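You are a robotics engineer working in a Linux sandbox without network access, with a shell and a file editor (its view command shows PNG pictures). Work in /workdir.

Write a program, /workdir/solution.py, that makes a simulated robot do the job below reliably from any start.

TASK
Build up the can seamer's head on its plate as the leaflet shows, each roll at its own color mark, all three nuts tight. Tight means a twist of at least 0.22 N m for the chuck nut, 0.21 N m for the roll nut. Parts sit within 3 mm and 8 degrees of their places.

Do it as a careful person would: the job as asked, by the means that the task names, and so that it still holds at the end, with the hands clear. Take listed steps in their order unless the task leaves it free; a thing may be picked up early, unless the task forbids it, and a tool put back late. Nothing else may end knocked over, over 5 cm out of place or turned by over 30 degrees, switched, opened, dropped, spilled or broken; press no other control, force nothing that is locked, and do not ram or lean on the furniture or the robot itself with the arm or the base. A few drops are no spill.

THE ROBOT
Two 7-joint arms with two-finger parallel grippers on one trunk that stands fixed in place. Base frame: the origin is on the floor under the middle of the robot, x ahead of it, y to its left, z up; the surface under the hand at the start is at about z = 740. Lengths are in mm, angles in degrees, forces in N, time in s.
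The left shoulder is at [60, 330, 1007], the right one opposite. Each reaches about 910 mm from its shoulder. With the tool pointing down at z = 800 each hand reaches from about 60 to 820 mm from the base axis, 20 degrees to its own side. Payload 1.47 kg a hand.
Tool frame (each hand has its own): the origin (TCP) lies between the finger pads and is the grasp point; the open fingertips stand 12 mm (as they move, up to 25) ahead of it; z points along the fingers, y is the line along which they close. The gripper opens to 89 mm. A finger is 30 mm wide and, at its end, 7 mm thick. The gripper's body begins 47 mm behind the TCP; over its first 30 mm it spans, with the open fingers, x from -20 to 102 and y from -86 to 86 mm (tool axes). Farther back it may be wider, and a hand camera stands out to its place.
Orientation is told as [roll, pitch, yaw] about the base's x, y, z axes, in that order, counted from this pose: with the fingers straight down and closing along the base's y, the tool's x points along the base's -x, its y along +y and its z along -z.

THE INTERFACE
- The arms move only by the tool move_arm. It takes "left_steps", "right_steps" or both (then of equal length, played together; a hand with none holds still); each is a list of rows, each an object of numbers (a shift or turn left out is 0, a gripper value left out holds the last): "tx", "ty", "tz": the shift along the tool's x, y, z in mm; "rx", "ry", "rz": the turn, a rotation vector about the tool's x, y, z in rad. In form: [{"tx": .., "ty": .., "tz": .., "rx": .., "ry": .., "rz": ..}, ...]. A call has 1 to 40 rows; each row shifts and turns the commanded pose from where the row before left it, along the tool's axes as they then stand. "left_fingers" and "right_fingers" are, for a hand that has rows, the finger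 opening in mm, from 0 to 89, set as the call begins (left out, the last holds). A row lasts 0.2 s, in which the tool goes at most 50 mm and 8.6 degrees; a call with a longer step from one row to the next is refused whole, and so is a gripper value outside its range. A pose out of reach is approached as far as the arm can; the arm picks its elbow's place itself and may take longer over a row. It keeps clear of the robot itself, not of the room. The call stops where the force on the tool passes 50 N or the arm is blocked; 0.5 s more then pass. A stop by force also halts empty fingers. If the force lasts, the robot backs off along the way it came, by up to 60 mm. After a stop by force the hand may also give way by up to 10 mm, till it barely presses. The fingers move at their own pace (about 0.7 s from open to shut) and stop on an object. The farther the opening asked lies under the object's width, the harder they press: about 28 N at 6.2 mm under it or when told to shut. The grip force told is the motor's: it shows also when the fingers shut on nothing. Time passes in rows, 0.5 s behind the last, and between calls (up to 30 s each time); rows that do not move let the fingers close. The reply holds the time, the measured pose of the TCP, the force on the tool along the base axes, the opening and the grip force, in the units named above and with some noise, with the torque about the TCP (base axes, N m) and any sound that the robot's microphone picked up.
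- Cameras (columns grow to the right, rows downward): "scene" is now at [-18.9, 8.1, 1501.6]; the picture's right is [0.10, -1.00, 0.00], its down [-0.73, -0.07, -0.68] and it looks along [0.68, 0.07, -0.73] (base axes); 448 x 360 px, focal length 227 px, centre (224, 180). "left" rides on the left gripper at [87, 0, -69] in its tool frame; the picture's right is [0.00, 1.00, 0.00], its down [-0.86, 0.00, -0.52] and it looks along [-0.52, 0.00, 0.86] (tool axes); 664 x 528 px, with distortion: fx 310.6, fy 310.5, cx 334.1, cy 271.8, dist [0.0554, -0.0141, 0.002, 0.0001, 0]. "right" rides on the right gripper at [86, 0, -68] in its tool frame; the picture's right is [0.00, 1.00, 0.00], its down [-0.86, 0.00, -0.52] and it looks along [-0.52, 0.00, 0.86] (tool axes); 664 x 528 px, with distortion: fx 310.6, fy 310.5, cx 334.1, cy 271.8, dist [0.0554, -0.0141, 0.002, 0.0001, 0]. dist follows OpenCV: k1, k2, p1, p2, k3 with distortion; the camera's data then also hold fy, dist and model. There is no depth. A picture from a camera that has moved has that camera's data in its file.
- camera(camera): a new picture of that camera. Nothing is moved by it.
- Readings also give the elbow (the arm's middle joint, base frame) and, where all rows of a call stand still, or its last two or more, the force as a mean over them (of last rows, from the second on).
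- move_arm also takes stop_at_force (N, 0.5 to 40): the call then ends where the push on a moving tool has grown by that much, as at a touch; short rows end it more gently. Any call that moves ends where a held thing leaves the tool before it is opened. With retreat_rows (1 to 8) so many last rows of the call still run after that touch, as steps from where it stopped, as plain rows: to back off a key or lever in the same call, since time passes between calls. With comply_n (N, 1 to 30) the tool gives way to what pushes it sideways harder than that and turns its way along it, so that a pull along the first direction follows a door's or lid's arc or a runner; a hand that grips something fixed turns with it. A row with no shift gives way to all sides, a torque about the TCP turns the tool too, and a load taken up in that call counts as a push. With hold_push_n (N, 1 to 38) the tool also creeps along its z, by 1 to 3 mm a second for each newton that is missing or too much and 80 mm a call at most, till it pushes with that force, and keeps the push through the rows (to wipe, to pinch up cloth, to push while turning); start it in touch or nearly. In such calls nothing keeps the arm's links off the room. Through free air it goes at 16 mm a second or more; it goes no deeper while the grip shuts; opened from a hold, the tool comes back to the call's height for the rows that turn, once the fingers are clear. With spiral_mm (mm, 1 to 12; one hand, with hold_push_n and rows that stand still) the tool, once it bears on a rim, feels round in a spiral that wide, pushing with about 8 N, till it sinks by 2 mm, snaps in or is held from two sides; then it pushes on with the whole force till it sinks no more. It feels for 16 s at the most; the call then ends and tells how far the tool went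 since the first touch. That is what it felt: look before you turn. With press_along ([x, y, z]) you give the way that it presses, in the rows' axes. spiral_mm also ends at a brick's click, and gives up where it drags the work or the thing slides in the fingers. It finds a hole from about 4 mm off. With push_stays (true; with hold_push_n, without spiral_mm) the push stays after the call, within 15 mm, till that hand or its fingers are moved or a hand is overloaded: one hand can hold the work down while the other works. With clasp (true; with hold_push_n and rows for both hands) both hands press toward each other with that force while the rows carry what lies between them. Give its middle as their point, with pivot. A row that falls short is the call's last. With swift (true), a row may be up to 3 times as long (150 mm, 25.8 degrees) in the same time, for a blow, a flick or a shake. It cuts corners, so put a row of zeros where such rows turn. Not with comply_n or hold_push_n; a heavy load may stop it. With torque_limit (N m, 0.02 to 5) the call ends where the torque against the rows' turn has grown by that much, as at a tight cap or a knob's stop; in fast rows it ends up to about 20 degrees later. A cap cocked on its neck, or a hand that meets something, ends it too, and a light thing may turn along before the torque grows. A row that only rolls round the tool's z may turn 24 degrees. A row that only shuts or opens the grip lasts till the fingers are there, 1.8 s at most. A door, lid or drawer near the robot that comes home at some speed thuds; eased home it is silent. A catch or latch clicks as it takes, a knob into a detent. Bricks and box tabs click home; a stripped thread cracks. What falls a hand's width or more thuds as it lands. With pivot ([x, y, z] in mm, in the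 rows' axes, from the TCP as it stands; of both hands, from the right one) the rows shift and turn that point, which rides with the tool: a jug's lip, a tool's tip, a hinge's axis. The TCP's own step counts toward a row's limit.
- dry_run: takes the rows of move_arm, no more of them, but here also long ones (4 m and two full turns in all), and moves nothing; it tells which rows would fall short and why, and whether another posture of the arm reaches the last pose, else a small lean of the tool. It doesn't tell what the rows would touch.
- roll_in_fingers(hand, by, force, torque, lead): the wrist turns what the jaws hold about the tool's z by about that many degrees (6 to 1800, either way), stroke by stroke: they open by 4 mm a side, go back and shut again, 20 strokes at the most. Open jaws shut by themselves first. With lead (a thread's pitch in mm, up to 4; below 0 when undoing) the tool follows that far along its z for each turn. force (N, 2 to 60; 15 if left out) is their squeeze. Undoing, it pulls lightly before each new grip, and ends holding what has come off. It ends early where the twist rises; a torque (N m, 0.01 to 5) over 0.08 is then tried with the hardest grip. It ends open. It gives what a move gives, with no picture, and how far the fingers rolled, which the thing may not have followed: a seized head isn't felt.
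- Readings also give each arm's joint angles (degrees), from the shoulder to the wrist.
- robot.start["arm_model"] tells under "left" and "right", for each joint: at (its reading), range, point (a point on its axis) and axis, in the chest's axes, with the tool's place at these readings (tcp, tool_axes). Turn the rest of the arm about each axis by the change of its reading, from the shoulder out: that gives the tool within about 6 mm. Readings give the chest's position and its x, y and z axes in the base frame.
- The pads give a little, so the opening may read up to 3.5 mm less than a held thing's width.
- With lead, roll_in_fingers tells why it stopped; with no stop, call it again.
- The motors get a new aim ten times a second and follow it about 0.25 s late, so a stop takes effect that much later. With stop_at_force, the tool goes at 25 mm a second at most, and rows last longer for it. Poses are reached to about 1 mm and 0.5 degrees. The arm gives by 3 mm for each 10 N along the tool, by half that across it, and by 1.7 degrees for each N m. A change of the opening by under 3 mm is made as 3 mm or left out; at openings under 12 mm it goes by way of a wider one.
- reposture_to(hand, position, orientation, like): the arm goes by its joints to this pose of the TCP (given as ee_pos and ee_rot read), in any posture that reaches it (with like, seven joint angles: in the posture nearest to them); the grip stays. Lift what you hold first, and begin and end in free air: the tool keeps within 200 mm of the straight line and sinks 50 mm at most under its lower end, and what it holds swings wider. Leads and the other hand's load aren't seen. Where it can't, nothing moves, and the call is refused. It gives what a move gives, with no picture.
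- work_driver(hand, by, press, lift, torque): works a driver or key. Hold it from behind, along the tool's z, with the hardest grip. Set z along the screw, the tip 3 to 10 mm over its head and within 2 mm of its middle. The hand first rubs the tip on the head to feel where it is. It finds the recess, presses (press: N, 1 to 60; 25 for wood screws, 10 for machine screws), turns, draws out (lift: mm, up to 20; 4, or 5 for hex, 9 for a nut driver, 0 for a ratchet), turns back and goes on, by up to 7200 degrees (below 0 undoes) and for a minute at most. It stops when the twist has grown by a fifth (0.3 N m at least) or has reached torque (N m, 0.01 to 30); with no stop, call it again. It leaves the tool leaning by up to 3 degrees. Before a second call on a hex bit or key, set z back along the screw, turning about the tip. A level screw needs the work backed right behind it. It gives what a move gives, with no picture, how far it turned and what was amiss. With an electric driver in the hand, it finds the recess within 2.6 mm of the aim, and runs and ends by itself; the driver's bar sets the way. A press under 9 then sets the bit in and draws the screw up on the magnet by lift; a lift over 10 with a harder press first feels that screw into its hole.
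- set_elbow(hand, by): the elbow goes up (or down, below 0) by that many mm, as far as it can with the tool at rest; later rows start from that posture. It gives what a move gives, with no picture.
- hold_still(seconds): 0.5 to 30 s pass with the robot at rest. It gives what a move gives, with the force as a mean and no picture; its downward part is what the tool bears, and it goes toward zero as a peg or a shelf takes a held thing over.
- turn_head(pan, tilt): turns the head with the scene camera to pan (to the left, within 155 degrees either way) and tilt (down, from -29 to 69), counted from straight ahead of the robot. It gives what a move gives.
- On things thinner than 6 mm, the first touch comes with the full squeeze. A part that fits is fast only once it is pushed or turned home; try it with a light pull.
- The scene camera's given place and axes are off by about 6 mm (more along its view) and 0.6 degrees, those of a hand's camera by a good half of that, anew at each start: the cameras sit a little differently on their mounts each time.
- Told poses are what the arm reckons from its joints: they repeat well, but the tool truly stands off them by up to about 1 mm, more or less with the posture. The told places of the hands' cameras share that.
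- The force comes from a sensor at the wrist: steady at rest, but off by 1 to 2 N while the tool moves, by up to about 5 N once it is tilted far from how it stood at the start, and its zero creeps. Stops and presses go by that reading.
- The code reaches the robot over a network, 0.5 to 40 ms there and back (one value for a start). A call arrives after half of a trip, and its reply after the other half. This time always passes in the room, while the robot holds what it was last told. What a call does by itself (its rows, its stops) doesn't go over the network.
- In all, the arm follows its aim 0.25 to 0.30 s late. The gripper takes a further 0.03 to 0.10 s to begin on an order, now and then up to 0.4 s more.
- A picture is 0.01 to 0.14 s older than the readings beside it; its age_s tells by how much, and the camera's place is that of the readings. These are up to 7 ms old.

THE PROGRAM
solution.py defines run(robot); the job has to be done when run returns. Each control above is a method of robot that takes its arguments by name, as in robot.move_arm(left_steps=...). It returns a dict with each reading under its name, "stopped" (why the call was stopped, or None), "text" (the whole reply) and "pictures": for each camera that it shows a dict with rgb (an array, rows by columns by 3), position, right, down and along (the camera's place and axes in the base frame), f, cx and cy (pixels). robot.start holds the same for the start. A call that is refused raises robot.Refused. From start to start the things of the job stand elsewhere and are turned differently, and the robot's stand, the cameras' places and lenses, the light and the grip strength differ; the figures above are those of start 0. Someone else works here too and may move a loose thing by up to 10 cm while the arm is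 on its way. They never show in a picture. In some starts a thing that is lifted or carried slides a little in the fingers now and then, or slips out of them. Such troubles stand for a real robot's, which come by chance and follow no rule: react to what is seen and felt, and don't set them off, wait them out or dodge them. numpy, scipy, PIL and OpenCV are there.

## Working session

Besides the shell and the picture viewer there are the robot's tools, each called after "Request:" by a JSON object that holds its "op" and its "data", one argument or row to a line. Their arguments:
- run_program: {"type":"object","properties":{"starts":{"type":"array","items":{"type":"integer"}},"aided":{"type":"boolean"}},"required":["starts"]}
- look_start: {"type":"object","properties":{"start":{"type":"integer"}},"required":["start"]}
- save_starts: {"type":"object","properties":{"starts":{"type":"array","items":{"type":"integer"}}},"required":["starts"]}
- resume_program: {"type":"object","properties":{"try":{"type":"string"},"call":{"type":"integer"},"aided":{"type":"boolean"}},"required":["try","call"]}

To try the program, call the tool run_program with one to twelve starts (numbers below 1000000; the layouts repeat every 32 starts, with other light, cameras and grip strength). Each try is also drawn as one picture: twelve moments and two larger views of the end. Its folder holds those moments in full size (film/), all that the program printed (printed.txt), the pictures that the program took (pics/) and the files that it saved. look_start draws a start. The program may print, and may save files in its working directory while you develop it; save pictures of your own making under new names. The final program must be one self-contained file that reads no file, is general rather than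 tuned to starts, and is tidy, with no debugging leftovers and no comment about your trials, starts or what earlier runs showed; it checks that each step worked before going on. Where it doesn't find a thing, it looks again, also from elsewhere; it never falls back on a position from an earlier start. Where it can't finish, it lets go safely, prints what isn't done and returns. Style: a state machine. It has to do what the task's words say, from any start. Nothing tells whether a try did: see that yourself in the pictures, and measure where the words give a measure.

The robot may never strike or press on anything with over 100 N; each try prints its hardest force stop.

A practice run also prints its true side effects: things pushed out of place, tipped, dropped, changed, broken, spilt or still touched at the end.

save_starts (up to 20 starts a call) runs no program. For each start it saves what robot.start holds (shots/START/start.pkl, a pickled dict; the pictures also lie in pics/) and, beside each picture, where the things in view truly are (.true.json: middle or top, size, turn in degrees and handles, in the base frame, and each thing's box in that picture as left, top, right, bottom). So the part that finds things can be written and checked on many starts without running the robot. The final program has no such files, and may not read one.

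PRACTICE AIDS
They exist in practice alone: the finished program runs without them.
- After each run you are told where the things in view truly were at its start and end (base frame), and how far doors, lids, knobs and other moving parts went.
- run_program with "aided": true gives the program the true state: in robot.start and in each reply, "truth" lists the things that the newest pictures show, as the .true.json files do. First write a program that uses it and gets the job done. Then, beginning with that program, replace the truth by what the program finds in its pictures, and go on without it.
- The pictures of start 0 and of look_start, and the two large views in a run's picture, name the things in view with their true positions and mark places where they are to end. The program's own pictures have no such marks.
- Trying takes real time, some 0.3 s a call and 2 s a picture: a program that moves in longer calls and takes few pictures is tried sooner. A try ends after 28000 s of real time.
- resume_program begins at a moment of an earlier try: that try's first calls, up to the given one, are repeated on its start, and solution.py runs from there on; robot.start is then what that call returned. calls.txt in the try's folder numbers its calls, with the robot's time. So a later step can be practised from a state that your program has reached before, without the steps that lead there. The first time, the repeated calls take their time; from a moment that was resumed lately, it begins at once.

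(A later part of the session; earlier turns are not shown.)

```bash
cd /workdir; cat src/e_job.py src/z_debug.py
```

```text
# ------------------------------------------------------------- state machine

TIGHTEN_TO = 0.30      # N m
TIGHT_ENOUGH = 0.24    # N m, a little over what both kinds of nut need
SEATED = 1.8           # how far above its seat a part may seem to be
PATIENCE = 45          # states that one step may pass through


class State(Enum):
    SURVEY = auto()
    CHOOSE = auto()
    SEARCH = auto()
    APPROACH = auto()
    PICK = auto()
    SET_DOWN = auto()
    FIT = auto()
    CHECK = auto()
    TIGHTEN = auto()
    RECOVER = auto()
    FINISH = auto()
    END = auto()


class Job:
    """Each state is the method of that name; it does its work, checks it and returns the next state."""

    def __init__(self, robot):
        self.robot = robot
        self.arms = [Arm(robot, "left"), Arm(robot, "right")]
        self.arm = None            # the one at work; the other is parked
        self.leaflet = None
        self.todo, self.done = leaflet_steps(1), []
        self.loose = []            # parts believed to lie about
        self.grip = None
        self.on_post = None        # the present step's part, once it has been let go there
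        self.last_place = None     # where the part that is wanted was last known to be
        self.effort = 0

    def run(self):
        state = State.SURVEY
        while state is not State.END:
            self.effort += 1
            if self.effort > PATIENCE:
                state = State.FINISH
            try:
                state = getattr(self, state.name.lower())()
            except (Dropped, Hindered, self.robot.Refused) as trouble:
                print(f"{state.name}: {trouble}")
                state = State.END if state is State.FINISH else State.RECOVER
        for step in self.todo:
            print(f"Not done: the {step.shape.name}" + (", screwed on tight" if step.pitch else ""))
        if not self.todo:
            print("The head is built up and its three nuts are tight.")

    # -- what is known of the table

    def fixtures(self, plate=None):
        plate = self.arm.plate if plate is None else plate
        things = [Thing(PLATE, plate), Thing(PEDESTAL, plate), self.leaflet]
        return things + [Thing(step.shape, step.pose(plate)) for step in self.done]

    def obstacles(self, but=None):
        return ([(thing, 6.0 if thing is self.leaflet else 0.0) for thing in self.fixtures()]
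                + [(part, 2.5) for part in self.loose if part is not but])

    def take_in(self, view):
        """Brings the list of loose parts up to date with a picture; returns the parts in it."""
        wanted = list(dict.fromkeys(step.shape for step in self.todo))
        fixtures = self.fixtures() + [other.hand for other in self.arms if other is not self.arm]
        fixtures += [self.arm.load] if self.arm.held else []
        seen = find_parts(view, wanted, fixtures)

        def outdated(part):
            if part.shape not in wanted or any(gap(part.pose, other.pose) < 20 for other in seen):
                return True
            points = part.skin
            in_sight = view.inside(view.project(points), 12) & (np.linalg.norm(points - view.eye, axis=1) < 400)
            blockers = view.blockers + [(thing, 4.0) for thing in fixtures + seen]
            return (in_sight & free_sight(view, points - view.eye, blockers)).all()

        self.loose = seen + [part for part in self.loose if not outdated(part)]
        return seen

    def use(self, arm):
        if self.arm not in (None, arm):
            self.park(self.arm)
        self.arm = arm

    def park(self, arm):
        y = arm.shoulder[1] if arm.plate is None else arm.plate[1, 3] + 420 * arm.sign
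        arm.travel(arm.facing(np.array([570, y, 1000]), np.clip(arm.wrist(arm.aim), -130, 130)), WIDE_OPEN)
        arm.lift_elbow()

    def look_from(self, x, y, z, wrist, pitch=0.0):
        arm = self.arm
        arm.travel(arm.within_reach(arm.facing(np.array([x, y, z]), wrist, pitch), 25), WIDE_OPEN)
        return arm.look()

    # -- survey

    def survey(self):
        """Finds the plate, its marks, the leaflet and the parts, and sets both hand cameras true."""
        self.arm = None
        for arm in self.arms:
            self.park(arm)
        picture = self.robot.camera(camera="scene")["pictures"]["scene"]
        plate = find_plate(View(picture, camera_pose(picture)), (620, 0), 330)
        votes, sights = 0, []
        for arm in self.arms:
            self.use(arm)
            plate, views = self.face_plate(plate)
            if plate is None:
                return State.FINISH
            self.calibrate(plate, views)
            votes += sum(gold_side(view, plate) for view in views)
            leaflet = find_leaflet(views[0], plate)
            if leaflet and (self.leaflet is None or leaflet.score > self.leaflet.score):
                self.leaflet = leaflet
            sights += views
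        if not votes or self.leaflet is None:
            self.effort += PATIENCE // 3
            return State.SURVEY
        self.todo = leaflet_steps(np.sign(votes))
        for view in sights:
            self.take_in(view)
        return State.CHOOSE

    def face_plate(self, guess):
        """Looks at the plate's front; without a guess, or if that is wrong, along the whole table."""
        spots = [guess.pose[:2, 3]] if guess else []
        for x, y in spots + [(640, 0), (640, 200 * self.arm.sign), (500, 0)]:
            view = self.look_from(x - 125, y + 30 * self.arm.sign, 1010, -145 * self.arm.sign, -20)
            plate = find_plate(view, (x, y), 220)
            if plate and fit_edges([view], plate, [10, 10, 0, 0, 0, 3], (10, 6, 4, 3, 2)) > 0.15:
                return plate, [view]
        return None, []

    def calibrate(self, plate, views):
        """Sees the plate from all round to fix its pose and the camera's mount, and feels its height."""
        arm, mount_slack = self.arm, [6, 6, 6, 0.6, 0.6, 0.6]
        x, y = plate.pose[:2, 3] - 30 * unit(plate.pose[:2, 3] - arm.shoulder[:2])
        for wrist, pitch in ((-140, -6), (-55, 0), (35, 6), (125, 0)):
            views.append(self.look_from(x, y, 945, wrist * arm.sign, pitch))
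            fit_edges(views, plate, [6, 6, 0, 0, 0, 1], (14, 10, 6, 4), mount_slack=mount_slack)
        spot = carry(plate.pose, [0, STUD_Y * arm.sign, 15 + tip_reach(0)])
        arm.travel(arm.facing(spot, 100 * arm.sign), 0)
        if not arm.feel_to(shifted(arm.aim, -23 * UP), 4, 0.8):
            raise Hindered("the plate is not where it seemed")
        error = carry(arm.pose, [0, 0, tip_reach(0)])[2] - PLATE_TOP
        if abs(error) > 8:
            raise Hindered("something is in the way on the plate")
        arm.height_error += error
        arm.aim = shifted(arm.aim, -error * UP)
        for view in views:
            view.lower(error)
        for x, aside, pitch in ((630, 300, -10), (490, 260, 0)):
            views.append(self.look_from(x, plate.pose[1, 3] + aside * arm.sign, 1000, 130 * arm.sign, pitch))
        if fit_edges(views, plate, [3, 3, 0, 0, 0, 1], (8, 6, 4, 3, 2, 2, 1.5), mount_slack=mount_slack) < 0.4:
            raise Hindered("the plate's pictures don't agree")
        arm.mount, arm.plate = views[0].mount, plate.pose

    # -- fetching a part

    def choose(self):
        """Picks the part and the grip for the next step."""
        if not self.todo:
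            return State.FINISH
        step = self.todo[0]
        parts = [part for part in self.loose if part.shape is step.shape]
        if not parts:
            return State.SEARCH
        fixed = self.obstacles()[:len(self.fixtures())]
        grips = [plan_grip(self.arms, part, self.obstacles(part), step, fixed) for part in parts]
        self.grip = min(grips, key=lambda grip: grip.cost)
        if self.grip.arm is None:
            # It is hemmed in: make room by moving its nearest neighbour.
            others = [part for part in self.loose if part not in parts and gap(part.pose, parts[0].pose) < 130]
            for part in sorted(others, key=lambda part: gap(part.pose, parts[0].pose)):
                self.grip = plan_grip(self.arms, part, self.obstacles(part))
                if self.grip.arm:
                    return State.APPROACH
            self.last_place = parts[0].pose[:3, 3]
            self.loose = [part for part in self.loose if part not in parts]
            return State.SEARCH
        return State.APPROACH

    def search(self):
        """Looks over the table from many places, beginning where the part was last known to be."""
        middle = self.arm.plate[:3, 3]
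        start = middle if self.last_place is None else self.last_place
        spots = [start] + sorted((middle + [x, y, 0] for x in (-190, 30) for y in (-340, -120, 120, 340)),
                                 key=lambda spot: np.linalg.norm(spot - start))
        self.effort += 5
        for x, y, _ in spots:
            self.use(self.arms[0] if y > middle[1] / 2 else self.arms[1])
            y = np.clip(y, middle[1] - 380, middle[1] + 380)
            for wrist in sorted((-120, 0, 120), key=lambda wrist: abs(wrist - self.arm.wrist(self.arm.aim))):
                seen = self.take_in(self.look_from(np.clip(x, 440, 760), y, 960, wrist))
                if any(part.shape is self.todo[0].shape for part in seen):
                    return State.CHOOSE
        return State.SEARCH

    def approach(self):
        """Goes over the part and makes sure that it, and the room round it, are still there."""
        grip = self.grip
        self.use(grip.arm)
        arm, tool = self.arm, grip.part.pose @ grip.tool
        above = arm.at_level(tool, LOOK_LEVEL)
        if clearance(carry(above, hand_skin(WIDE_OPEN)), self.obstacles(grip.part)) < 10:
            above = arm.within_reach(arm.at_level(tool, TRAVEL_LEVEL), 2)
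        arm.travel(above, WIDE_OPEN)
        self.last_place = grip.part.pose[:3, 3]
        seen = [part for part in self.take_in(arm.look())
                if part.shape is grip.part.shape and gap(part.pose, grip.part.pose) < 8]
        if not seen:
            self.loose = [part for part in self.loose if part is not grip.part]
            return State.CHOOSE
        grip.part, tool = seen[0], shifted(tool, seen[0].pose[:3, 3] - grip.part.pose[:3, 3])
        turned = wrapped(bearing(seen[0].pose[:, 0]) - bearing((tool @ inverse(grip.tool))[:, 0]), seen[0].shape.period or 1)
        grip.tool = inverse(grip.part.pose) @ tool
        blocked = np.isinf(pose_cost(arm, tool, grip.part.shape.girth + grip.play, self.obstacles(grip.part)))
        return State.CHOOSE if blocked or abs(turned) > 15 else State.PICK

    def pick(self):
        """Comes down round the part, shuts the fingers, checks the width and lifts."""
        arm, part = self.arm, self.grip.part
        tool, opening = part.pose @ self.grip.tool, part.shape.girth + self.grip.play
        arm.glide(shifted(tool, (arm.aim[2, 3] - tool[2, 3]) * UP), fingers=opening)
        if arm.feel_to(tool, 8, 4):
            if arm.pose[2, 3] > tool[2, 3] + 2.5:
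                raise Hindered("the fingers met something on the way down")
            arm.move([shifted(arm.aim, 2 * UP)])
        arm.set_fingers(0)
        if not -4 < arm.read("gripper_width") - part.shape.girth < 2.5:
            arm.set_fingers(opening)
            raise Hindered(f"the fingers missed the {part.shape.name}")
        self.loose = [other for other in self.loose if other is not part]
        arm.held = Thing(part.shape, inverse(arm.pose) @ part.pose)
        arm.held.pose[1, 3] = 0
        arm.rise()
        return State.FIT if self.grip.direct else State.SET_DOWN

    def look_at_load(self):
        """Measures how the part sits in the fingers; returns the picture, or None if that can't be told."""
        arm = self.arm
        view, load = arm.look(), arm.load
        if fit_held(view, load, arm.pose[:3, :3], self.fixtures()) < 0.35:
            return None
        arm.held = Thing(load.shape, inverse(arm.pose) @ load.pose)
        return view

    def set_down(self):
        """Stands the part on a free spot, from where it can be taken afresh."""
        arm = self.arm
        place = self.todo[0].pose(arm.plate)[:3, 3]
        taker = max(self.arms, key=lambda other: other.slack(other.facing(place, 0)))
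        for _ in range(4):
            spot = plan_handover(arm, taker, self.obstacles())
            if spot is None:
                break
            arm.travel(arm.at_level(spot @ inverse(arm.held.pose), TRAVEL_LEVEL))
            view = self.look_at_load()
            if view:
                self.take_in(view)
            cost, _ = plan_placing(arm, spot, [0], self.obstacles())
            if np.isfinite(cost) and clearance(Thing(arm.held.shape, spot).skin, self.obstacles()) > 8:
                break
        shape = arm.held.shape
        tool = arm.at_level(arm.aim, TABLE) if spot is None else spot @ inverse(arm.held.pose)
        arm.glide(shifted(tool, 60 * UP), pace=15)
        arm.feel_to(shifted(tool, 6 * UP), 6, 4) or arm.feel_to(shifted(tool, -6 * UP), 4, 1.2)
        self.loose.insert(0, Thing(shape, pose_at([*arm.load.pose[:2, 3], TABLE], turn(bearing(arm.load.pose[:, 0])))))
        arm.let_go(shape.girth + APPROACH_PLAY[0])
        arm.rise()
        return State.CHOOSE

    # -- mounting it

    def fit(self):
        """Lines the part up over its post by eye, then lowers it by feel."""
        arm, step = self.arm, self.todo[0]
        plate = Thing(PLATE, arm.plate)
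        turns, seat = alike_turns(step.shape), step.pose(arm.plate)
        for _ in range(4):
            cost, seat = plan_placing(arm, seat, turns, self.obstacles())
            if np.isinf(cost):
                return State.SET_DOWN
            above = arm.at_level(seat @ inverse(arm.held.pose), TRAVEL_LEVEL)
            arm.travel(above)
            view = self.look_at_load()
            if view is None:
                return State.SET_DOWN
            before = plate.pose
            fit_edges([view], plate, [1, 1, 0, 0, 0, 0.2], (4, 3, 2, 2), others=self.fixtures()[2:] + [arm.load])
            seat = plate.pose @ inverse(before) @ seat
            tool = seat @ inverse(arm.held.pose)
            if (gap(tool, above) < 3 and angle_between(tool[:3, 2], above[:3, 2]) < 3
                    and np.isfinite(plan_placing(arm, seat, [0], self.obstacles())[0])):
                break
        else:
            return State.SET_DOWN
        rim = step.post - step.seat
        arm.glide(shifted(tool, (arm.aim[2, 3] - tool[2, 3]) * UP), shifted(tool, (rim + 5) * UP), pace=10)
        if not self.lower(tool, rim - 4 if step.pitch else SEATED):
            arm.rise()
            self.effort += 2
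            return State.FIT if self.effort % 3 else State.SET_DOWN
        self.on_post = arm.load
        arm.let_go(step.shape.girth + RELEASE_PLAY)
        return State.CHECK

    def lower(self, tool, near_enough):
        """Lowers the held part toward a tool pose, feeling round where it catches; returns whether it got there."""
        arm = self.arm

        def descend():
            arm.feel_to(shifted(arm.aim, (tool[2, 3] - 1.5 - arm.aim[2, 3]) * UP), 8, 2)
            return arm.pose[2, 3] - tool[2, 3] < near_enough

        for _ in range(3):
            if descend():
                return True
            arm.press_down([arm.aim] * 3, 12, spiral_mm=3)
            if arm.held.shape.period and arm.pose[2, 3] - tool[2, 3] > near_enough:
                twists = [pose_at([0, 0, 0], turn(angle)) for angle in (2, 4, 6, 4, 2, 0, -2, -4, -6, -4, -2, 0)]
                arm.press_down([arm.load.pose @ twist @ inverse(arm.held.pose) for twist in twists], 10, comply_n=3)
        return descend()

    def see_post(self):
        """The present step's part as it sits on its post, or None."""
        arm, step = self.arm, self.todo[0]
        arm.rise()
        arm.set_fingers(WIDE_OPEN)
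        for attempt in range(3):
            if attempt:
                wrist = arm.wrist(arm.aim)
                view = self.look_from(*step.pose(arm.plate)[:2, 3], 900, wrist + (100 if wrist < 40 else -190))
            else:
                view = arm.look()
            part = fit_on_post(view, step.shape, step.pose(arm.plate), step.post - step.seat, self.fixtures())
            if part.score > 0.45:
                return part
        return None

    def check(self):
        """Sees whether the part that was let go is on its seat, or for a nut on its thread."""
        step, part = self.todo[0], self.see_post()
        if part is None:
            self.last_place, self.on_post = step.pose(self.arm.plate)[:3, 3], None
            return State.SEARCH
        self.on_post = part
        height = part.pose[2, 3] - PLATE_TOP
        if step.pitch and height < step.post - 2:
            return State.TIGHTEN
        if height < step.seat + SEATED:
            return self.step_done()
        fixed = self.obstacles()
        self.grip, self.on_post = plan_grip([self.arm], part, fixed, step, fixed), None
        if self.grip.arm is None:
            return State.FINISH
        self.arm.travel(self.arm.at_level(part.pose @ self.grip.tool, TRAVEL_LEVEL))
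        return State.PICK

    def step_done(self):
        self.done.append(self.todo.pop(0))
        self.on_post, self.last_place, self.effort = None, None, 0
        return State.CHOOSE

    def tighten(self):
        """Runs the nut down its thread; it is done once it is on its seat and holds against the twist."""
        step, nut = self.todo[0], self.on_post
        self.use(max(self.arms, key=lambda arm: min(40, arm.slack(arm.facing(nut.pose[:3, 3], 0))) + (arm is self.arm)))
        arm = self.arm
        place = pose_at([*step.pose(arm.plate)[:2, 3], nut.pose[2, 3]])
        grips = [place @ grip_on(step.shape, arm.heading(place[:3, 3]) + 180, lean) for lean in range(5)]
        tool = next((grip for grip in grips if arm.slack(grip) > 5), grips[-1])
        arm.travel(arm.within_reach(arm.at_level(tool, TRAVEL_LEVEL), 2), step.shape.girth + 12)
        if arm.feel_to(tool, 8, 3):
            raise Hindered("the fingers met something on the way to the nut")
        arm.note(self.robot.roll_in_fingers(hand=arm.side, by=1800, force=15, torque=TIGHTEN_TO, lead=step.pitch))
        twist = self.try_twist(step.shape) if arm.reading["stopped"] else 0.0
        part = self.see_post()
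        if part and twist > TIGHT_ENOUGH and part.pose[2, 3] - PLATE_TOP < step.seat + SEATED:
            return self.step_done()
        return State.CHECK

    def try_twist(self, shape):
        """Turns the nut slowly in the hardest grip and returns the twist that it bears, in N m."""
        arm = self.arm
        arm.move([arm.aim] * 3)
        idle = arm.read("wrist_torque") @ arm.pose[:3, 2]
        arm.set_fingers(0)
        arm.move([arm.aim @ pose_at([0, 0, 0], turn(angle)) for angle in np.arange(1, 21)], 1.0, torque_limit=TIGHTEN_TO)
        twist = idle - arm.read("wrist_torque") @ arm.pose[:3, 2]
        arm.set_fingers(shape.girth + 12)
        return twist

    # -- after trouble, and the end

    def recover(self):
        """Gets clear after a drop or a stopped move and takes the work up again."""
        arm = self.arm
        if arm is None or self.leaflet is None or any(other.plate is None for other in self.arms):
            self.effort += PATIENCE // 4
            return State.SURVEY
        if arm.held and arm.is_empty():
            self.last_place, arm.held = arm.pose[:3, 3], None
        arm.rise()
        if arm.held:
            return State.SET_DOWN
        arm.set_fingers(WIDE_OPEN)
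        if self.on_post:
            return State.CHECK
        self.take_in(arm.look())
        return State.CHOOSE

    def finish(self):
        """Puts down what is still held and takes the hands clear."""
        if self.arm and self.arm.held:
            self.set_down()
        if self.arm:
            self.park(self.arm)
        return State.END


def run(robot):
    Job(robot).run()


# ---- practice only
import pickle as _pk, time as _tm, traceback as _tb, sys as _sys
_L=open('debug.txt','w'); _T={'truth':None,'clock':0,'n':0,'job':None,'pic':0}; _REC=[]
np.set_printoptions(precision=2,suppress=True,linewidth=250)
def _log(*a): print(*a,file=_L,flush=True)
class _Spy:
    def __init__(s,r): s.r=r; s.start=r.start; s.Refused=r.Refused
    def __getattr__(s,name):
        def call(**k):
            out=getattr(s.r,name)(**k); _T['n']+=1; _T['clock']=out.get('clock',_T['clock'])
            if out.get('truth'): _T['truth']=out['truth']
            _REC.append((name,k,{a:b for a,b in out.items() if a!='pictures'}))
            if name=='camera': _T['pic']=_T['n']; return out
            h=k.get('hand') or ('left' if 'left_steps' in k else 'right'); fr=_sys._getframe(1); who=[]
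            while fr and len(who)<3: who.append(fr.f_code.co_name); fr=fr.f_back
            _log('    #%d t%.0f'%(_T['n'],_T['clock']),'<'.join(w for w in who if w not in('move','w')),h[0],{a:(len(b) if 'steps' in a else b) for a,b in k.items() if a not in('hand','press_along')},out[h+'_ee_pos'],out[h+'_ee_rot'],'w',out[h+'_gripper_width'],'F',out[h+'_wrist_force'],'T',out[h+'_wrist_torque'],'J',np.round(out[h+'_joint angles']).astype(int).tolist(),out['stopped'] or '',{a:b for a,b in out.items() if not a.startswith(('left_','right_','chest','head')) and a not in('text','pictures','stopped','clock','truth')} or '')
            return out
        return call
def _wrap(name):
    f=getattr(Job,name)
    def w(self):
        _log('%s %s #%d t%.0f'%(name.upper(),self.todo[0].shape.name if self.todo else '',_T['n'],_T['clock']))
        try: return f(self)
        except Exception as e: _log('  !!',type(e).__name__,e); raise
        finally:
            if name=='choose' and self.grip and self.grip.arm and self.todo: g=self.grip; _log('  grip',g.arm.side,g.part.shape.name,g.part.pose[:3,3],'cost %.0f'%g.cost,angles_of(g.part.pose@g.tool),g.direct)
            if name=='survey': [_log('  cal',a.side,'herr %.2f'%a.height_error,a.mount,a.plate is not None and (a.plate[:2,3],round(bearing(a.plate[:,0]),2))) for a in self.arms]; _log('  loose',len(self.loose),[(p.shape.name,p.pose[:2,3].round().tolist()) for p in self.loose])
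    setattr(Job,name,w)
for _s in State:
    if _s is not State.END: _wrap(_s.name.lower())
_FITS=[]
def _keep(kind,view,things,others): _FITS.append((kind,_T['pic'],view.told,view.mount,[(b.shape.name,b.pose,m,2*abs(b.shape.solids[3].centre[1])-7) for b,m in view.blockers],[(t.shape.name,t.pose) for t in things],[(t.shape.name,t.pose) for t in others]))
_fh=fit_held
def fit_held(view,part,axes,others):
    p0=part.pose; s=_fh(view,part,axes,others); d=(part.pose[:3,3]-p0[:3,3])@axes; r=np.degrees(Rotation.from_matrix(part.pose[:3,:3]@p0[:3,:3].T).as_rotvec())@axes
    _log('  held #%d sup %.2f'%(_T['pic'],s),d,r); _keep('held',view,[part,Thing(part.shape,p0)],others); return s
_fp=fit_on_post
def fit_on_post(view,shape,seat,travel,others):
    p=_fp(view,shape,seat,travel,others); _log('  post #%d sup %.2f'%(_T['pic'],p.score),p.pose[:3,3]-seat[:3,3]); _keep('post',view,[p,Thing(shape,seat)],others); return p
_fe=fit_edges
def fit_edges(views,thing,*a,**k):
    p0=thing.pose; s=_fe(views,thing,*a,**k)
    if thing.shape is PLATE and 'others' in k: _log('  plate sup %.2f'%s,(thing.pose-p0)[:2,3]); _keep('plate',views[0],[thing],k['others'])
    return s
_fd=find_parts
def find_parts(view,shapes,fixtures):
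    ps=_fd(view,shapes,fixtures); _log('  seen #%d'%_T['pic'],[(p.shape.name,*p.pose[:3,3].round().astype(int).tolist(),round(float(p.score),2)) for p in ps]); _keep('parts',view,ps,fixtures); return ps
_tt=Job.try_twist
def _tw(self,shape): t=_tt(self,shape); _log('  twist %.3f'%t); return t
Job.try_twist=_tw
def run(robot):
    j=Job(_Spy(robot))
    try: j.run()
    except Exception: _log(_tb.format_exc()); print(_tb.format_exc()[-700:])
    _pk.dump((_REC,_FITS),open('rec.pkl','wb')); print('calls',_T['n'],'t',_T['clock'])
```

```bash
cd /workdir; cut -c1-330 runs/008_start0/debug.txt | sed -n 1,85p
```

```text
SURVEY chuck spacer #0 t0
    #1 t3 glide<travel l {'left_steps': 11, 'left_fingers': 89.0} [569.8, 330.1, 1000.5] [-0.2, 0.0, 49.7] w 88.7 F [0.0, 0.0, -0.1] T [-0.01, 0.02, 0.0] J [34, 8, -36, 104, 5, 70, -134]  {"left joints allow a turn about the tool's z of": [40.0, -340.0]}
    #2 t6 glide<travel r {'right_steps': 11, 'right_fingers': 89.0} [570.1, -330.2, 999.4] [0.0, 0.0, -50.0] w 88.7 F [0.0, 0.2, -0.1] T [-0.02, 0.0, 0.0] J [116, -18, -108, 103, -18, 72, -117]  {"right joints allow a turn about the tool's z of": [300.0, -80.0]}
    #4 t9 glide<travel l {'left_steps': 12, 'left_fingers': 89.0} [517.1, 51.5, 1009.5] [0.1, -19.9, 3.8] w 88.7 F [0.0, -0.2, 0.0] T [0.01, 0.02, 0.0] J [51, 0, -16, 115, -16, 50, -132]  {"left joints allow a turn about the tool's z of": [40.0, -300.0]}
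    #6 t11 glide<travel l {'left_steps': 8, 'left_fingers': 89.0} [609.7, 23.6, 944.6] [0.1, -6.0, 10.9] w 88.7 F [0.0, 0.0, 0.1] T [-0.01, 0.01, -0.01] J [45, 30, -19, 83, 6, 64, -143]  {"left joints allow a turn about the tool's z of": [40.0, -340.0]}
    #8 t15 glide<travel l {'left_steps': 15, 'left_fingers': 89.0} [610.1, 23.4, 945.0] [0.0, 0.0, 96.0] w 88.7 F [0.3, 0.1, 0.0] T [-0.02, 0.04, 0.0] J [50, 37, -31, 74, 18, 74, -65]  {"left joints allow a turn about the tool's z of": [120.0, -260.0]}
    #10 t19 glide<travel l {'left_steps': 16, 'left_fingers': 89.0} [609.9, 23.5, 944.4] [0.0, 5.7, -174.1] w 88.7 F [0.0, -0.1, 0.2] T [0.02, 0.0, -0.01] J [65, 38, -49, 82, 27, 68, 20]  {"left joints allow a turn about the tool's z of": [210.0, -170.0]}
    #12 t23 glide<travel l {'left_steps': 16, 'left_fingers': 89.0} [609.5, 23.8, 944.8] [0.2, -0.1, -84.3] w 88.7 F [-0.3, 0.3, -0.3] T [-0.05, -0.04, 0.0] J [66, 48, -61, 73, 41, 81, 104]  {"left joints allow a turn about the tool's z of": [300.0, -80.0]}
    #14 t26 glide<travel l {'left_steps': 12, 'left_fingers': 0.0} [639.3, 68.7, 823.3] [-0.1, -0.1, -104.0] w 0.0 F [0.1, -0.1, -0.1] T [0.01, 0.02, 0.0] J [59, 55, -53, 80, 45, 68, 77]  {"left joints allow a turn about the tool's z of": [290.0, -100.0]}
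    #15 t31 feel_to<calibrate l {'left_steps': 29, 'stop_at_force': 4} [639.2, 68.8, 807.9] [-0.1, -0.1, -104.5] w 0.0 F [-0.3, -0.1, 0.0] T [0.01, -0.02, 0.0] J [59, 56, -52, 81, 45, 66, 76] stopped in row 23 (left hand): the force on the tool changed by as much as was asked; the commanded pose now lies on the row's line, as fa
    #16 t34 glide<rise l {'left_steps': 8} [639.3, 69.1, 881.0] [-0.1, -0.1, -104.5] w 0.0 F [0.1, -0.1, -0.2] T [0.02, 0.02, 0.0] J [59, 50, -54, 77, 41, 73, 79]  {"left joints allow a turn about the tool's z of": [280.0, -100.0]}
    #17 t37 glide<travel l {'left_steps': 12, 'left_fingers': 89.0} [628.4, 309.6, 999.9] [0.1, -10.0, -51.8] w 88.7 F [0.1, 0.2, -0.4] T [-0.03, 0.02, 0.0] J [57, 33, -76, 94, 43, 76, 103]  {"left joints allow a turn about the tool's z of": [290.0, -80.0]}
    #19 t39 glide<travel l {'left_steps': 9, 'left_fingers': 89.0} [489.7, 269.8, 999.6] [0.0, -0.2, -57.8] w 88.7 F [-0.1, -0.3, -0.3] T [0.03, -0.01, 0.0] J [103, 34, -110, 118, 33, 77, 103]  {"left joints allow a turn about the tool's z of": [300.0, -90.0]}
    #21 t42 glide<travel l {'left_steps': 9, 'left_fingers': 89.0} [569.7, 430.6, 999.0] [0.0, -0.1, -38.7] w 88.7 F [0.5, -0.2, -0.2] T [0.02, 0.08, 0.0] J [55, 31, -82, 100, 32, 78, 108]  {"left joints allow a turn about the tool's z of": [300.0, -80.0]}
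    #22 t43 lift_elbow<park<use l {'by': 60} [569.7, 430.1, 999.5] [0.1, -0.1, -38.7] w 88.7 F [-0.2, 0.1, -0.2] T [-0.02, -0.02, 0.0] J [47, 18, -66, 101, 17, 72, 118]  {'left hand out of reach, approached as far as the arm can': 'row 1'}
    #23 t46 glide<travel r {'right_steps': 13, 'right_fingers': 89.0} [514.1, -19.9, 1009.9] [-0.2, -20.2, -0.5] w 88.7 F [0.1, 1.3, -0.2] T [-0.19, 0.01, -0.08] J [144, -13, -100, 111, -33, 56, -121]  {"right joints allow a turn about the tool's z of": [300.0, -70.0]}
    #25 t49 glide<travel r {'right_steps': 8, 'right_fingers': 89.0} [610.1, -7.9, 944.6] [0.0, -5.9, -9.8] w 88.7 F [0.1, 0.5, -0.2] T [-0.08, 0.02, -0.01] J [173, -45, -120, 78, -44, 76, -116]  {"right joints allow a turn about the tool's z of": [290.0, -60.0]}
    #27 t53 glide<travel r {'right_steps': 15, 'right_fingers': 89.0} [610.2, -7.9, 944.9] [0.0, -0.2, -94.7] w 88.7 F [-0.3, 0.0, 0.0] T [-0.01, -0.03, 0.0] J [175, -50, -118, 69, -43, 84, -34]  {"right joints allow a turn about the tool's z of": [210.0, -150.0]}
    #29 t56 glide<travel r {'right_steps': 16, 'right_fingers': 89.0} [610.1, -8.1, 944.8] [-0.2, 6.0, 175.4] w 88.7 F [-0.1, 0.4, -0.2] T [-0.07, -0.01, -0.01] J [173, -45, -120, 78, -43, 75, 58]  {"right joints allow a turn about the tool's z of": [120.0, -240.0]}
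    #31 t60 glide<travel r {'right_steps': 16, 'right_fingers': 89.0} [610.0, -8.0, 945.0] [0.1, -0.1, 85.5] w 88.7 F [-0.3, 0.1, 0.1] T [-0.03, -0.04, -0.01] J [175, -50, -119, 70, -42, 83, 145]  {"right joints allow a turn about the tool's z of": [30.0, -330.0]}
    #33 t64 glide<travel r {'right_steps': 12, 'right_fingers': 0.0} [640.6, -47.7, 823.0] [0.1, 0.0, 105.9] w 0.0 F [-0.1, -0.2, 0.1] T [0.03, -0.01, -0.01] J [170, -60, -121, 76, -51, 72, 125]  {"right joints allow a turn about the tool's z of": [50.0, -300.0]}
    #34 t69 feel_to<calibrate r {'right_steps': 29, 'stop_at_force': 4} [640.8, -48.4, 808.8] [0.1, 0.0, 105.9] w 0.0 F [-0.3, -0.2, 0.6] T [-0.01, -0.02, -0.01] J [170, -61, -122, 76, -52, 71, 125] stopped in row 23 (right hand): the force on the tool changed by as much as was asked; the commanded pose now lies on the row's lin
    #35 t71 glide<rise r {'right_steps': 8} [640.4, -47.8, 881.8] [0.1, 0.0, 105.9] w 0.0 F [-0.2, -0.2, -0.2] T [0.01, -0.02, -0.01] J [170, -56, -118, 72, -48, 78, 123]  {"right joints allow a turn about the tool's z of": [50.0, -300.0]}
    #36 t74 glide<travel r {'right_steps': 12, 'right_fingers': 89.0} [629.0, -289.9, 1000.0] [-0.1, -10.4, 54.1] w 88.7 F [-0.3, -0.1, -0.2] T [0.01, -0.05, -0.03] J [122, -34, -104, 96, -28, 68, 148]  {"right joints allow a turn about the tool's z of": [40.0, -340.0]}
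    #38 t76 glide<travel r {'right_steps': 9, 'right_fingers': 89.0} [490.1, -249.4, 1000.1] [0.1, -0.1, 60.6] w 88.7 F [0.0, -0.1, -0.1] T [0.0, 0.0, -0.01] J [90, -25, -69, 118, -24, 73, 150]  {"right joints allow a turn about the tool's z of": [30.0, -360.0]}
  seen #39 [('blue roll', 720, 135, 740, 0.91), ('gold roll', 629, -191, 740, 0.87), ('bushing', 635, 251, 740, 0.8), ('roll nut', 699, -190, 740, 0.76), ('roll nut', 638, 374, 740, 0.75), ('chuck spacer', 524, -104, 740, 0.65)]
  seen #39 [('gold roll', 630, -191, 740, 0.85), ('bushing', 635, 252, 740, 0.78), ('roll nut', 699, -190, 740, 0.76)]
  seen #39 [('roll arm', 427, 36, 740, 0.87), ('roll nut', 638, 375, 740, 0.75), ('bushing', 634, 251, 740, 0.73)]
  seen #39 [('gold roll', 630, -191, 740, 0.86), ('roll arm', 427, 36, 740, 0.86), ('blue roll', 720, 135, 740, 0.8), ('roll nut', 698, -189, 740, 0.76), ('bushing', 635, 251, 740, 0.75), ('bushing', 544, -274, 740, 0.75)]
  seen #39 [('roll arm', 427, 36, 740, 0.93), ('thrust collar', 675, -363, 740, 0.91), ('seaming chuck', 563, -364, 740, 0.89), ('gold roll', 629, -191, 740, 0.88), ('blue roll', 719, 135, 740, 0.78), ('bushing', 544, -274, 740, 0.74), ('roll nut', 699, -190, 740, 0.72), ('chuck spacer', 523, -105, 740, 0.67)]
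  seen #39 []
  seen #39 [('thrust collar', 440, 158, 740, 0.92), ('roll arm', 428, 35, 740, 0.9), ('blue roll', 720, 135, 740, 0.9), ('roll nut', 638, 373, 740, 0.81), ('bushing', 634, 251, 740, 0.79)]
  seen #39 [('thrust collar', 676, -362, 740, 0.93), ('gold roll', 630, -191, 740, 0.87), ('bushing', 636, 251, 740, 0.81), ('bushing', 546, -272, 740, 0.79), ('roll nut', 700, -190, 740, 0.75), ('chuck spacer', 524, -104, 740, 0.63)]
  seen #39 [('thrust collar', 676, -362, 740, 0.96), ('gold roll', 630, -191, 740, 0.85), ('roll nut', 700, -190, 740, 0.75), ('chuck spacer', 525, -104, 740, 0.59)]
  seen #39 [('roll arm', 429, 36, 740, 0.93), ('thrust collar', 676, -365, 740, 0.92), ('gold roll', 630, -192, 740, 0.88), ('roll arm', 751, -84, 740, 0.88), ('bushing', 545, -274, 740, 0.75), ('roll nut', 700, -190, 740, 0.74), ('chuck spacer', 524, -104, 740, 0.66)]
  seen #39 [('roll arm', 428, 36, 740, 0.91), ('gold roll', 630, -191, 740, 0.83), ('blue roll', 720, 134, 740, 0.82), ('bushing', 545, -274, 740, 0.78), ('roll nut', 699, -190, 740, 0.76), ('bushing', 636, 251, 740, 0.73), ('chuck spacer', 523, -104, 740, 0.71)]
  seen #39 [('roll arm', 751, -83, 740, 0.91), ('roll arm', 428, 36, 740, 0.87), ('bushing', 636, 252, 740, 0.74), ('chuck spacer', 524, -104, 740, 0.67)]
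  seen #39 [('thrust collar', 676, -362, 740, 0.9), ('gold roll', 630, -192, 740, 0.89), ('chuck nut', 459, -160, 740, 0.89), ('roll arm', 428, 36, 740, 0.88), ('roll arm', 750, -83, 740, 0.84), ('bushing', 546, -273, 740, 0.81), ('roll nut', 699, -189, 740, 0.77), ('chuck spacer', 524, -104, 740, 0.68)]
  seen #39 [('thrust collar', 675, -361, 740, 0.91), ('gold roll', 630, -192, 740, 0.89), ('chuck nut', 458, -159, 740, 0.88), ('bushing', 545, -272, 740, 0.83), ('seaming chuck', 564, -361, 740, 0.82), ('chuck spacer', 524, -104, 740, 0.71)]
  cal left herr -0.31 [-0.25  0.28 -2.65 -0.44  0.39 -0.33] (array([639.42,  10.23]), np.float64(0.1))
  cal right herr 0.59 [ -0.96   4.89 -11.49  -0.43   0.41  -0.6 ] (array([640.23,  10.18]), np.float64(0.02))
  loose 13 [('thrust collar', [675.0, -361.0]), ('gold roll', [630.0, -192.0]), ('chuck nut', [458.0, -159.0]), ('bushing', [545.0, -272.0]), ('seaming chuck', [564.0, -361.0]), ('chuck spacer', [524.0, -104.0]), ('roll arm', [428.0, 36.0]), ('roll arm', [750.0, -83.0]), ('roll nut', [699.0, -189.0]), ('bushing', [636.0, 252.0])
CHOOSE chuck spacer #39 t76
  grip left chuck spacer [ 524.14 -103.76  740.  ] cost 0 [140.   0.   0.] True
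APPROACH chuck spacer #39 t76
    #40 t90 glide<travel r {'right_steps': 9, 'right_fingers': 89.0} [569.9, -410.1, 1000.3] [-0.2, 0.2, 41.3] w 88.7 F [-0.1, -0.1, -0.1] T [0.01, -0.01, -0.02] J [105, -26, -101, 101, -26, 75, 148]  {"right joints allow a turn about the tool's z of": [30.0, -350.0]}
    #41 t91 lift_elbow<park<use r {'by': 60} [569.6, -410.1, 1000.1] [-0.2, 0.2, 41.2] w 88.7 F [-0.1, 0.1, -0.2] T [-0.02, 0.0, 0.0] J [114, -16, -116, 102, -15, 72, 141]  {'right hand out of reach, approached as far as the arm can': 'row 1'}
    #42 t98 glide<travel l {'left_steps': 33, 'left_fingers': 89.0} [524.3, -104.3, 836.4] [-0.1, 0.1, 140.0] w 88.7 F [0.0, -0.2, -0.2] T [0.03, 0.0, 0.0] J [56, 41, -18, 82, 14, 59, -4]  {"left joints allow a turn about the tool's z of": [190.0, -200.0]}
  seen #43 [('roll arm', 427, 37, 740, 0.84), ('chuck spacer', 524, -103, 740, 0.66)]
PICK chuck spacer #43 t98
    #44 t101 glide<pick l {'left_steps': 5, 'left_fingers': 50.0} [523.1, -103.6, 836.6] [-0.1, 0.1, 140.0] w 49.9 F [0.1, -0.3, -0.3] T [0.05, 0.02, 0.0] J [56, 41, -18, 82, 14, 59, -4]  {"left joints allow a turn about the tool's z of": [190.0, -200.0]}
    #45 t105 feel_to<pick l {'left_steps': 18, 'stop_at_force': 8} [523.7, -103.3, 766.4] [-0.1, 0.1, 140.0] w 49.9 F [-0.1, -0.2, 0.0] T [0.02, -0.02, 0.0] J [56, 47, -17, 84, 16, 51, -6]  {"left joints allow a turn about the tool's z of": [200.0, -200.0]}
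    #46 t106 set_fingers<pick l {'left_steps': 1, 'left_fingers': 0.0} [523.6, -103.7, 766.7] [0.2, -0.2, 140.0] w 35.6 F [0.4, 0.1, 2.0] T [0.02, 0.04, 0.0] J [56, 47, -17, 84, 16, 52, -6]  {"left joints allow a turn about the tool's z of": [200.0, -200.0]}
    #47 t108 glide<rise l {'left_steps': 10} [524.2, -103.6, 869.7] [0.2, -0.2, 140.0] w 0.0 F [0.1, -0.2, -0.5] T [0.03, 0.02, 0.0] J [56, 39, -18, 80, 13, 63, -4] stopped in row 7 (left hand): the held thing left the tool; the commanded pose is now the measured one {"left joints allow a turn about the tool's z of": [190.0, -20
  !! Dropped the chuck spacer slipped out
RECOVER chuck spacer #47 t108
    #48 t110 glide<rise l {'left_steps': 5} [523.7, -103.6, 880.9] [0.2, -0.2, 140.0] w 0.0 F [0.1, -0.2, -0.5] T [0.03, 0.01, 0.0] J [56, 38, -18, 79, 13, 65, -4]  {"left joints allow a turn about the tool's z of": [190.0, -200.0]}
    #49 t111 set_fingers<recover l {'left_steps': 1, 'left_fingers': 89.0} [523.6, -103.7, 880.8] [0.2, -0.2, 140.0] w 88.7 F [-0.2, 0.0, -0.2] T [0.0, -0.02, 0.0] J [56, 38, -18, 79, 13, 65, -4]  {"left joints allow a turn about the tool's z of": [190.0, -200.0]}
  seen #50 [('roll arm', 427, 37, 740, 0.88), ('chuck nut', 458, -159, 740, 0.78), ('roll nut', 520, -92, 740, 0.53)]
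CHOOSE chuck spacer #50 t111
  grip left chuck spacer [ 523.65 -103.47  740.  ] cost 0 [140.   0.   0.] True
SEARCH chuck spacer #50 t111
    #51 t116 glide<travel l {'left_steps': 20, 'left_fingers': 89.0} [569.2, 430.6, 1000.1] [0.1, 0.1, -165.6] w 88.7 F [-0.1, -0.2, -0.4] T [0.03, -0.02, 0.0] J [31, 12, -47, 101, 9, 71, -3]  {"left joints allow a turn about the tool's z of": [170.0, -210.0]}
    #52 t120 glide<travel r {'right_steps': 13, 'right_fingers': 89.0} [523.9, -103.4, 960.8] [0.1, -0.1, 86.2] w 88.7 F [-0.3, -0.2, -0.2] T [0.03, -0.04, -0.01] J [143, -24, -108, 106, -25, 68, 137]  {"right joints allow a turn about the tool's z of": [40.0, -340.0]}
  seen #53 [('thrust collar', 440, 161, 740, 0.92), ('roll arm', 750, -83, 740, 0.86), ('roll arm', 428, 37, 740, 0.86), ('bushing', 636, 253, 740, 0.81), ('chuck nut', 458, -159, 740, 0.81), ('roll nut', 698, -189, 740, 0.75), ('gold roll', 629, -191, 740, 0.74), ('roll nut', 524, -94, 740, 0.57)]
    #54 t125 glide<travel r {'right_steps': 20, 'right_fingers': 89.0} [523.6, -103.3, 961.0] [0.0, 0.1, -154.2] w 88.7 F [-0.1, 0.1, -0.2] T [-0.04, -0.01, -0.01] J [138, -45, -90, 104, -46, 80, 32]  {"right joints allow a turn about the tool's z of": [160.0, -220.0]}
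  seen #55 [('thrust collar', 441, 158, 740, 0.93), ('chuck nut', 459, -160, 740, 0.87), ('seaming chuck', 564, -363, 740, 0.87), ('roll arm', 429, 36, 740, 0.86), ('gold roll', 630, -191, 740, 0.82), ('bushing', 545, -273, 740, 0.79), ('roll nut', 699, -190, 740, 0.74)]
    #56 t130 glide<travel r {'right_steps': 20, 'right_fingers': 89.0} [523.8, -103.7, 960.7] [0.2, 0.1, -34.0] w 88.7 F [-0.3, 0.0, -0.2] T [-0.01, -0.04, -0.01] J [140, -64, -79, 102, -62, 94, -80]  {"right joints allow a turn about the tool's z of": [280.0, -100.0]}
  seen #57 [('thrust collar', 676, -363, 740, 0.93), ('gold roll', 630, -192, 740, 0.89), ('chuck nut', 459, -159, 740, 0.82), ('bushing', 546, -272, 740, 0.78), ('roll nut', 700, -190, 740, 0.76), ('roll nut', 529, -99, 740, 0.53)]
    #58 t133 glide<travel r {'right_steps': 7, 'right_fingers': 89.0} [449.5, -109.5, 960.5] [-0.2, 0.1, -30.2] w 88.7 F [-0.1, 0.0, -0.1] T [0.0, -0.01, 0.0] J [132, -65, -72, 117, -59, 94, -76]  {"right joints allow a turn about the tool's z of": [290.0, -100.0]}
  seen #59 [('thrust collar', 677, -363, 740, 0.93), ('gold roll', 631, -192, 740, 0.88), ('chuck nut', 459, -160, 740, 0.87), ('roll arm', 429, 36, 740, 0.86), ('bushing', 546, -273, 740, 0.79), ('roll nut', 700, -190, 740, 0.76), ('roll nut', 533, -101, 740, 0.6)]
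    #60 t138 glide<travel r {'right_steps': 20, 'right_fingers': 89.0} [449.6, -109.1, 961.0] [0.2, -0.1, -150.3] w 88.7 F [-0.1, -0.1, -0.2] T [0.01, -0.01, -0.01] J [124, -42, -78, 119, -42, 76, 32]  {"right joints allow a turn about the tool's z of": [170.0, -220.0]}
  seen #61 [('roll arm', 429, 36, 740, 0.87), ('chuck nut', 459, -160, 740, 0.87), ('seaming chuck', 565, -363, 740, 0.87), ('gold roll', 630, -191, 740, 0.82), ('bushing', 546, -273, 740, 0.81), ('roll nut', 526, -104, 740, 0.53)]
    #62 t144 glide<travel r {'right_steps': 20, 'right_fingers': 89.0} [449.0, -109.7, 960.9] [0.0, 0.0, 89.4] w 88.7 F [-0.2, 0.0, -0.2] T [-0.01, -0.03, 0.0] J [107, -14, -73, 122, -16, 63, 132]  {"right joints allow a turn about the tool's z of": [50.0, -340.0]}
  seen #63 [('thrust collar', 441, 160, 740, 0.94), ('roll arm', 429, 36, 740, 0.88), ('chuck nut', 459, -159, 740, 0.84), ('gold roll', 630, -191, 740, 0.83), ('chuck spacer', 527, -96, 740, 0.59)]
CHOOSE chuck spacer #63 t144
  grip left chuck spacer [527.3  -95.62 740.  ] cost 0 [140.   0.   0.] True
APPROACH chuck spacer #63 t144
    #64 t149 glide<travel r {'right_steps': 14, 'right_fingers': 89.0} [568.9, -410.1, 1000.7] [0.1, 0.0, 51.0] w 88.7 F [-0.1, -0.1, -0.1] T [0.0, -0.01, -0.01] J [106, -23, -104, 101, -23, 74, 137]  {"right joints allow a turn about the tool's z of": [40.0, -340.0]}
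    #65 t150 lift_elbow<park<use r {'by': 60} [569.0, -410.2, 1001.0] [0.1, 0.0, 51.1] w 88.7 F [-0.3, 0.0, -0.1] T [-0.01, -0.05, 0.0] J [122, -12, -126, 102, -10, 71, 128]  {'right hand out of reach, approached as far as the arm can': 'row 1'}
    #66 t156 glide<travel l {'left_steps': 25, 'left_fingers': 89.0} [527.1, -96.0, 835.4] [-0.2, -0.1, 140.1] w 88.7 F [0.0, -0.1, -0.2] T [0.02, 0.0, 0.0] J [55, 41, -17, 83, 13, 58, -5]  {"left joints allow a turn about the tool's z of": [190.0, -200.0]}
  seen #67 [('roll arm', 427, 37, 740, 0.82)]
CHOOSE chuck spacer #67 t156
  grip left chuck spacer [527.3  -95.62 740.  ] cost 0 [140.   0.   0.] True
SEARCH chuck spacer #67 t156
```

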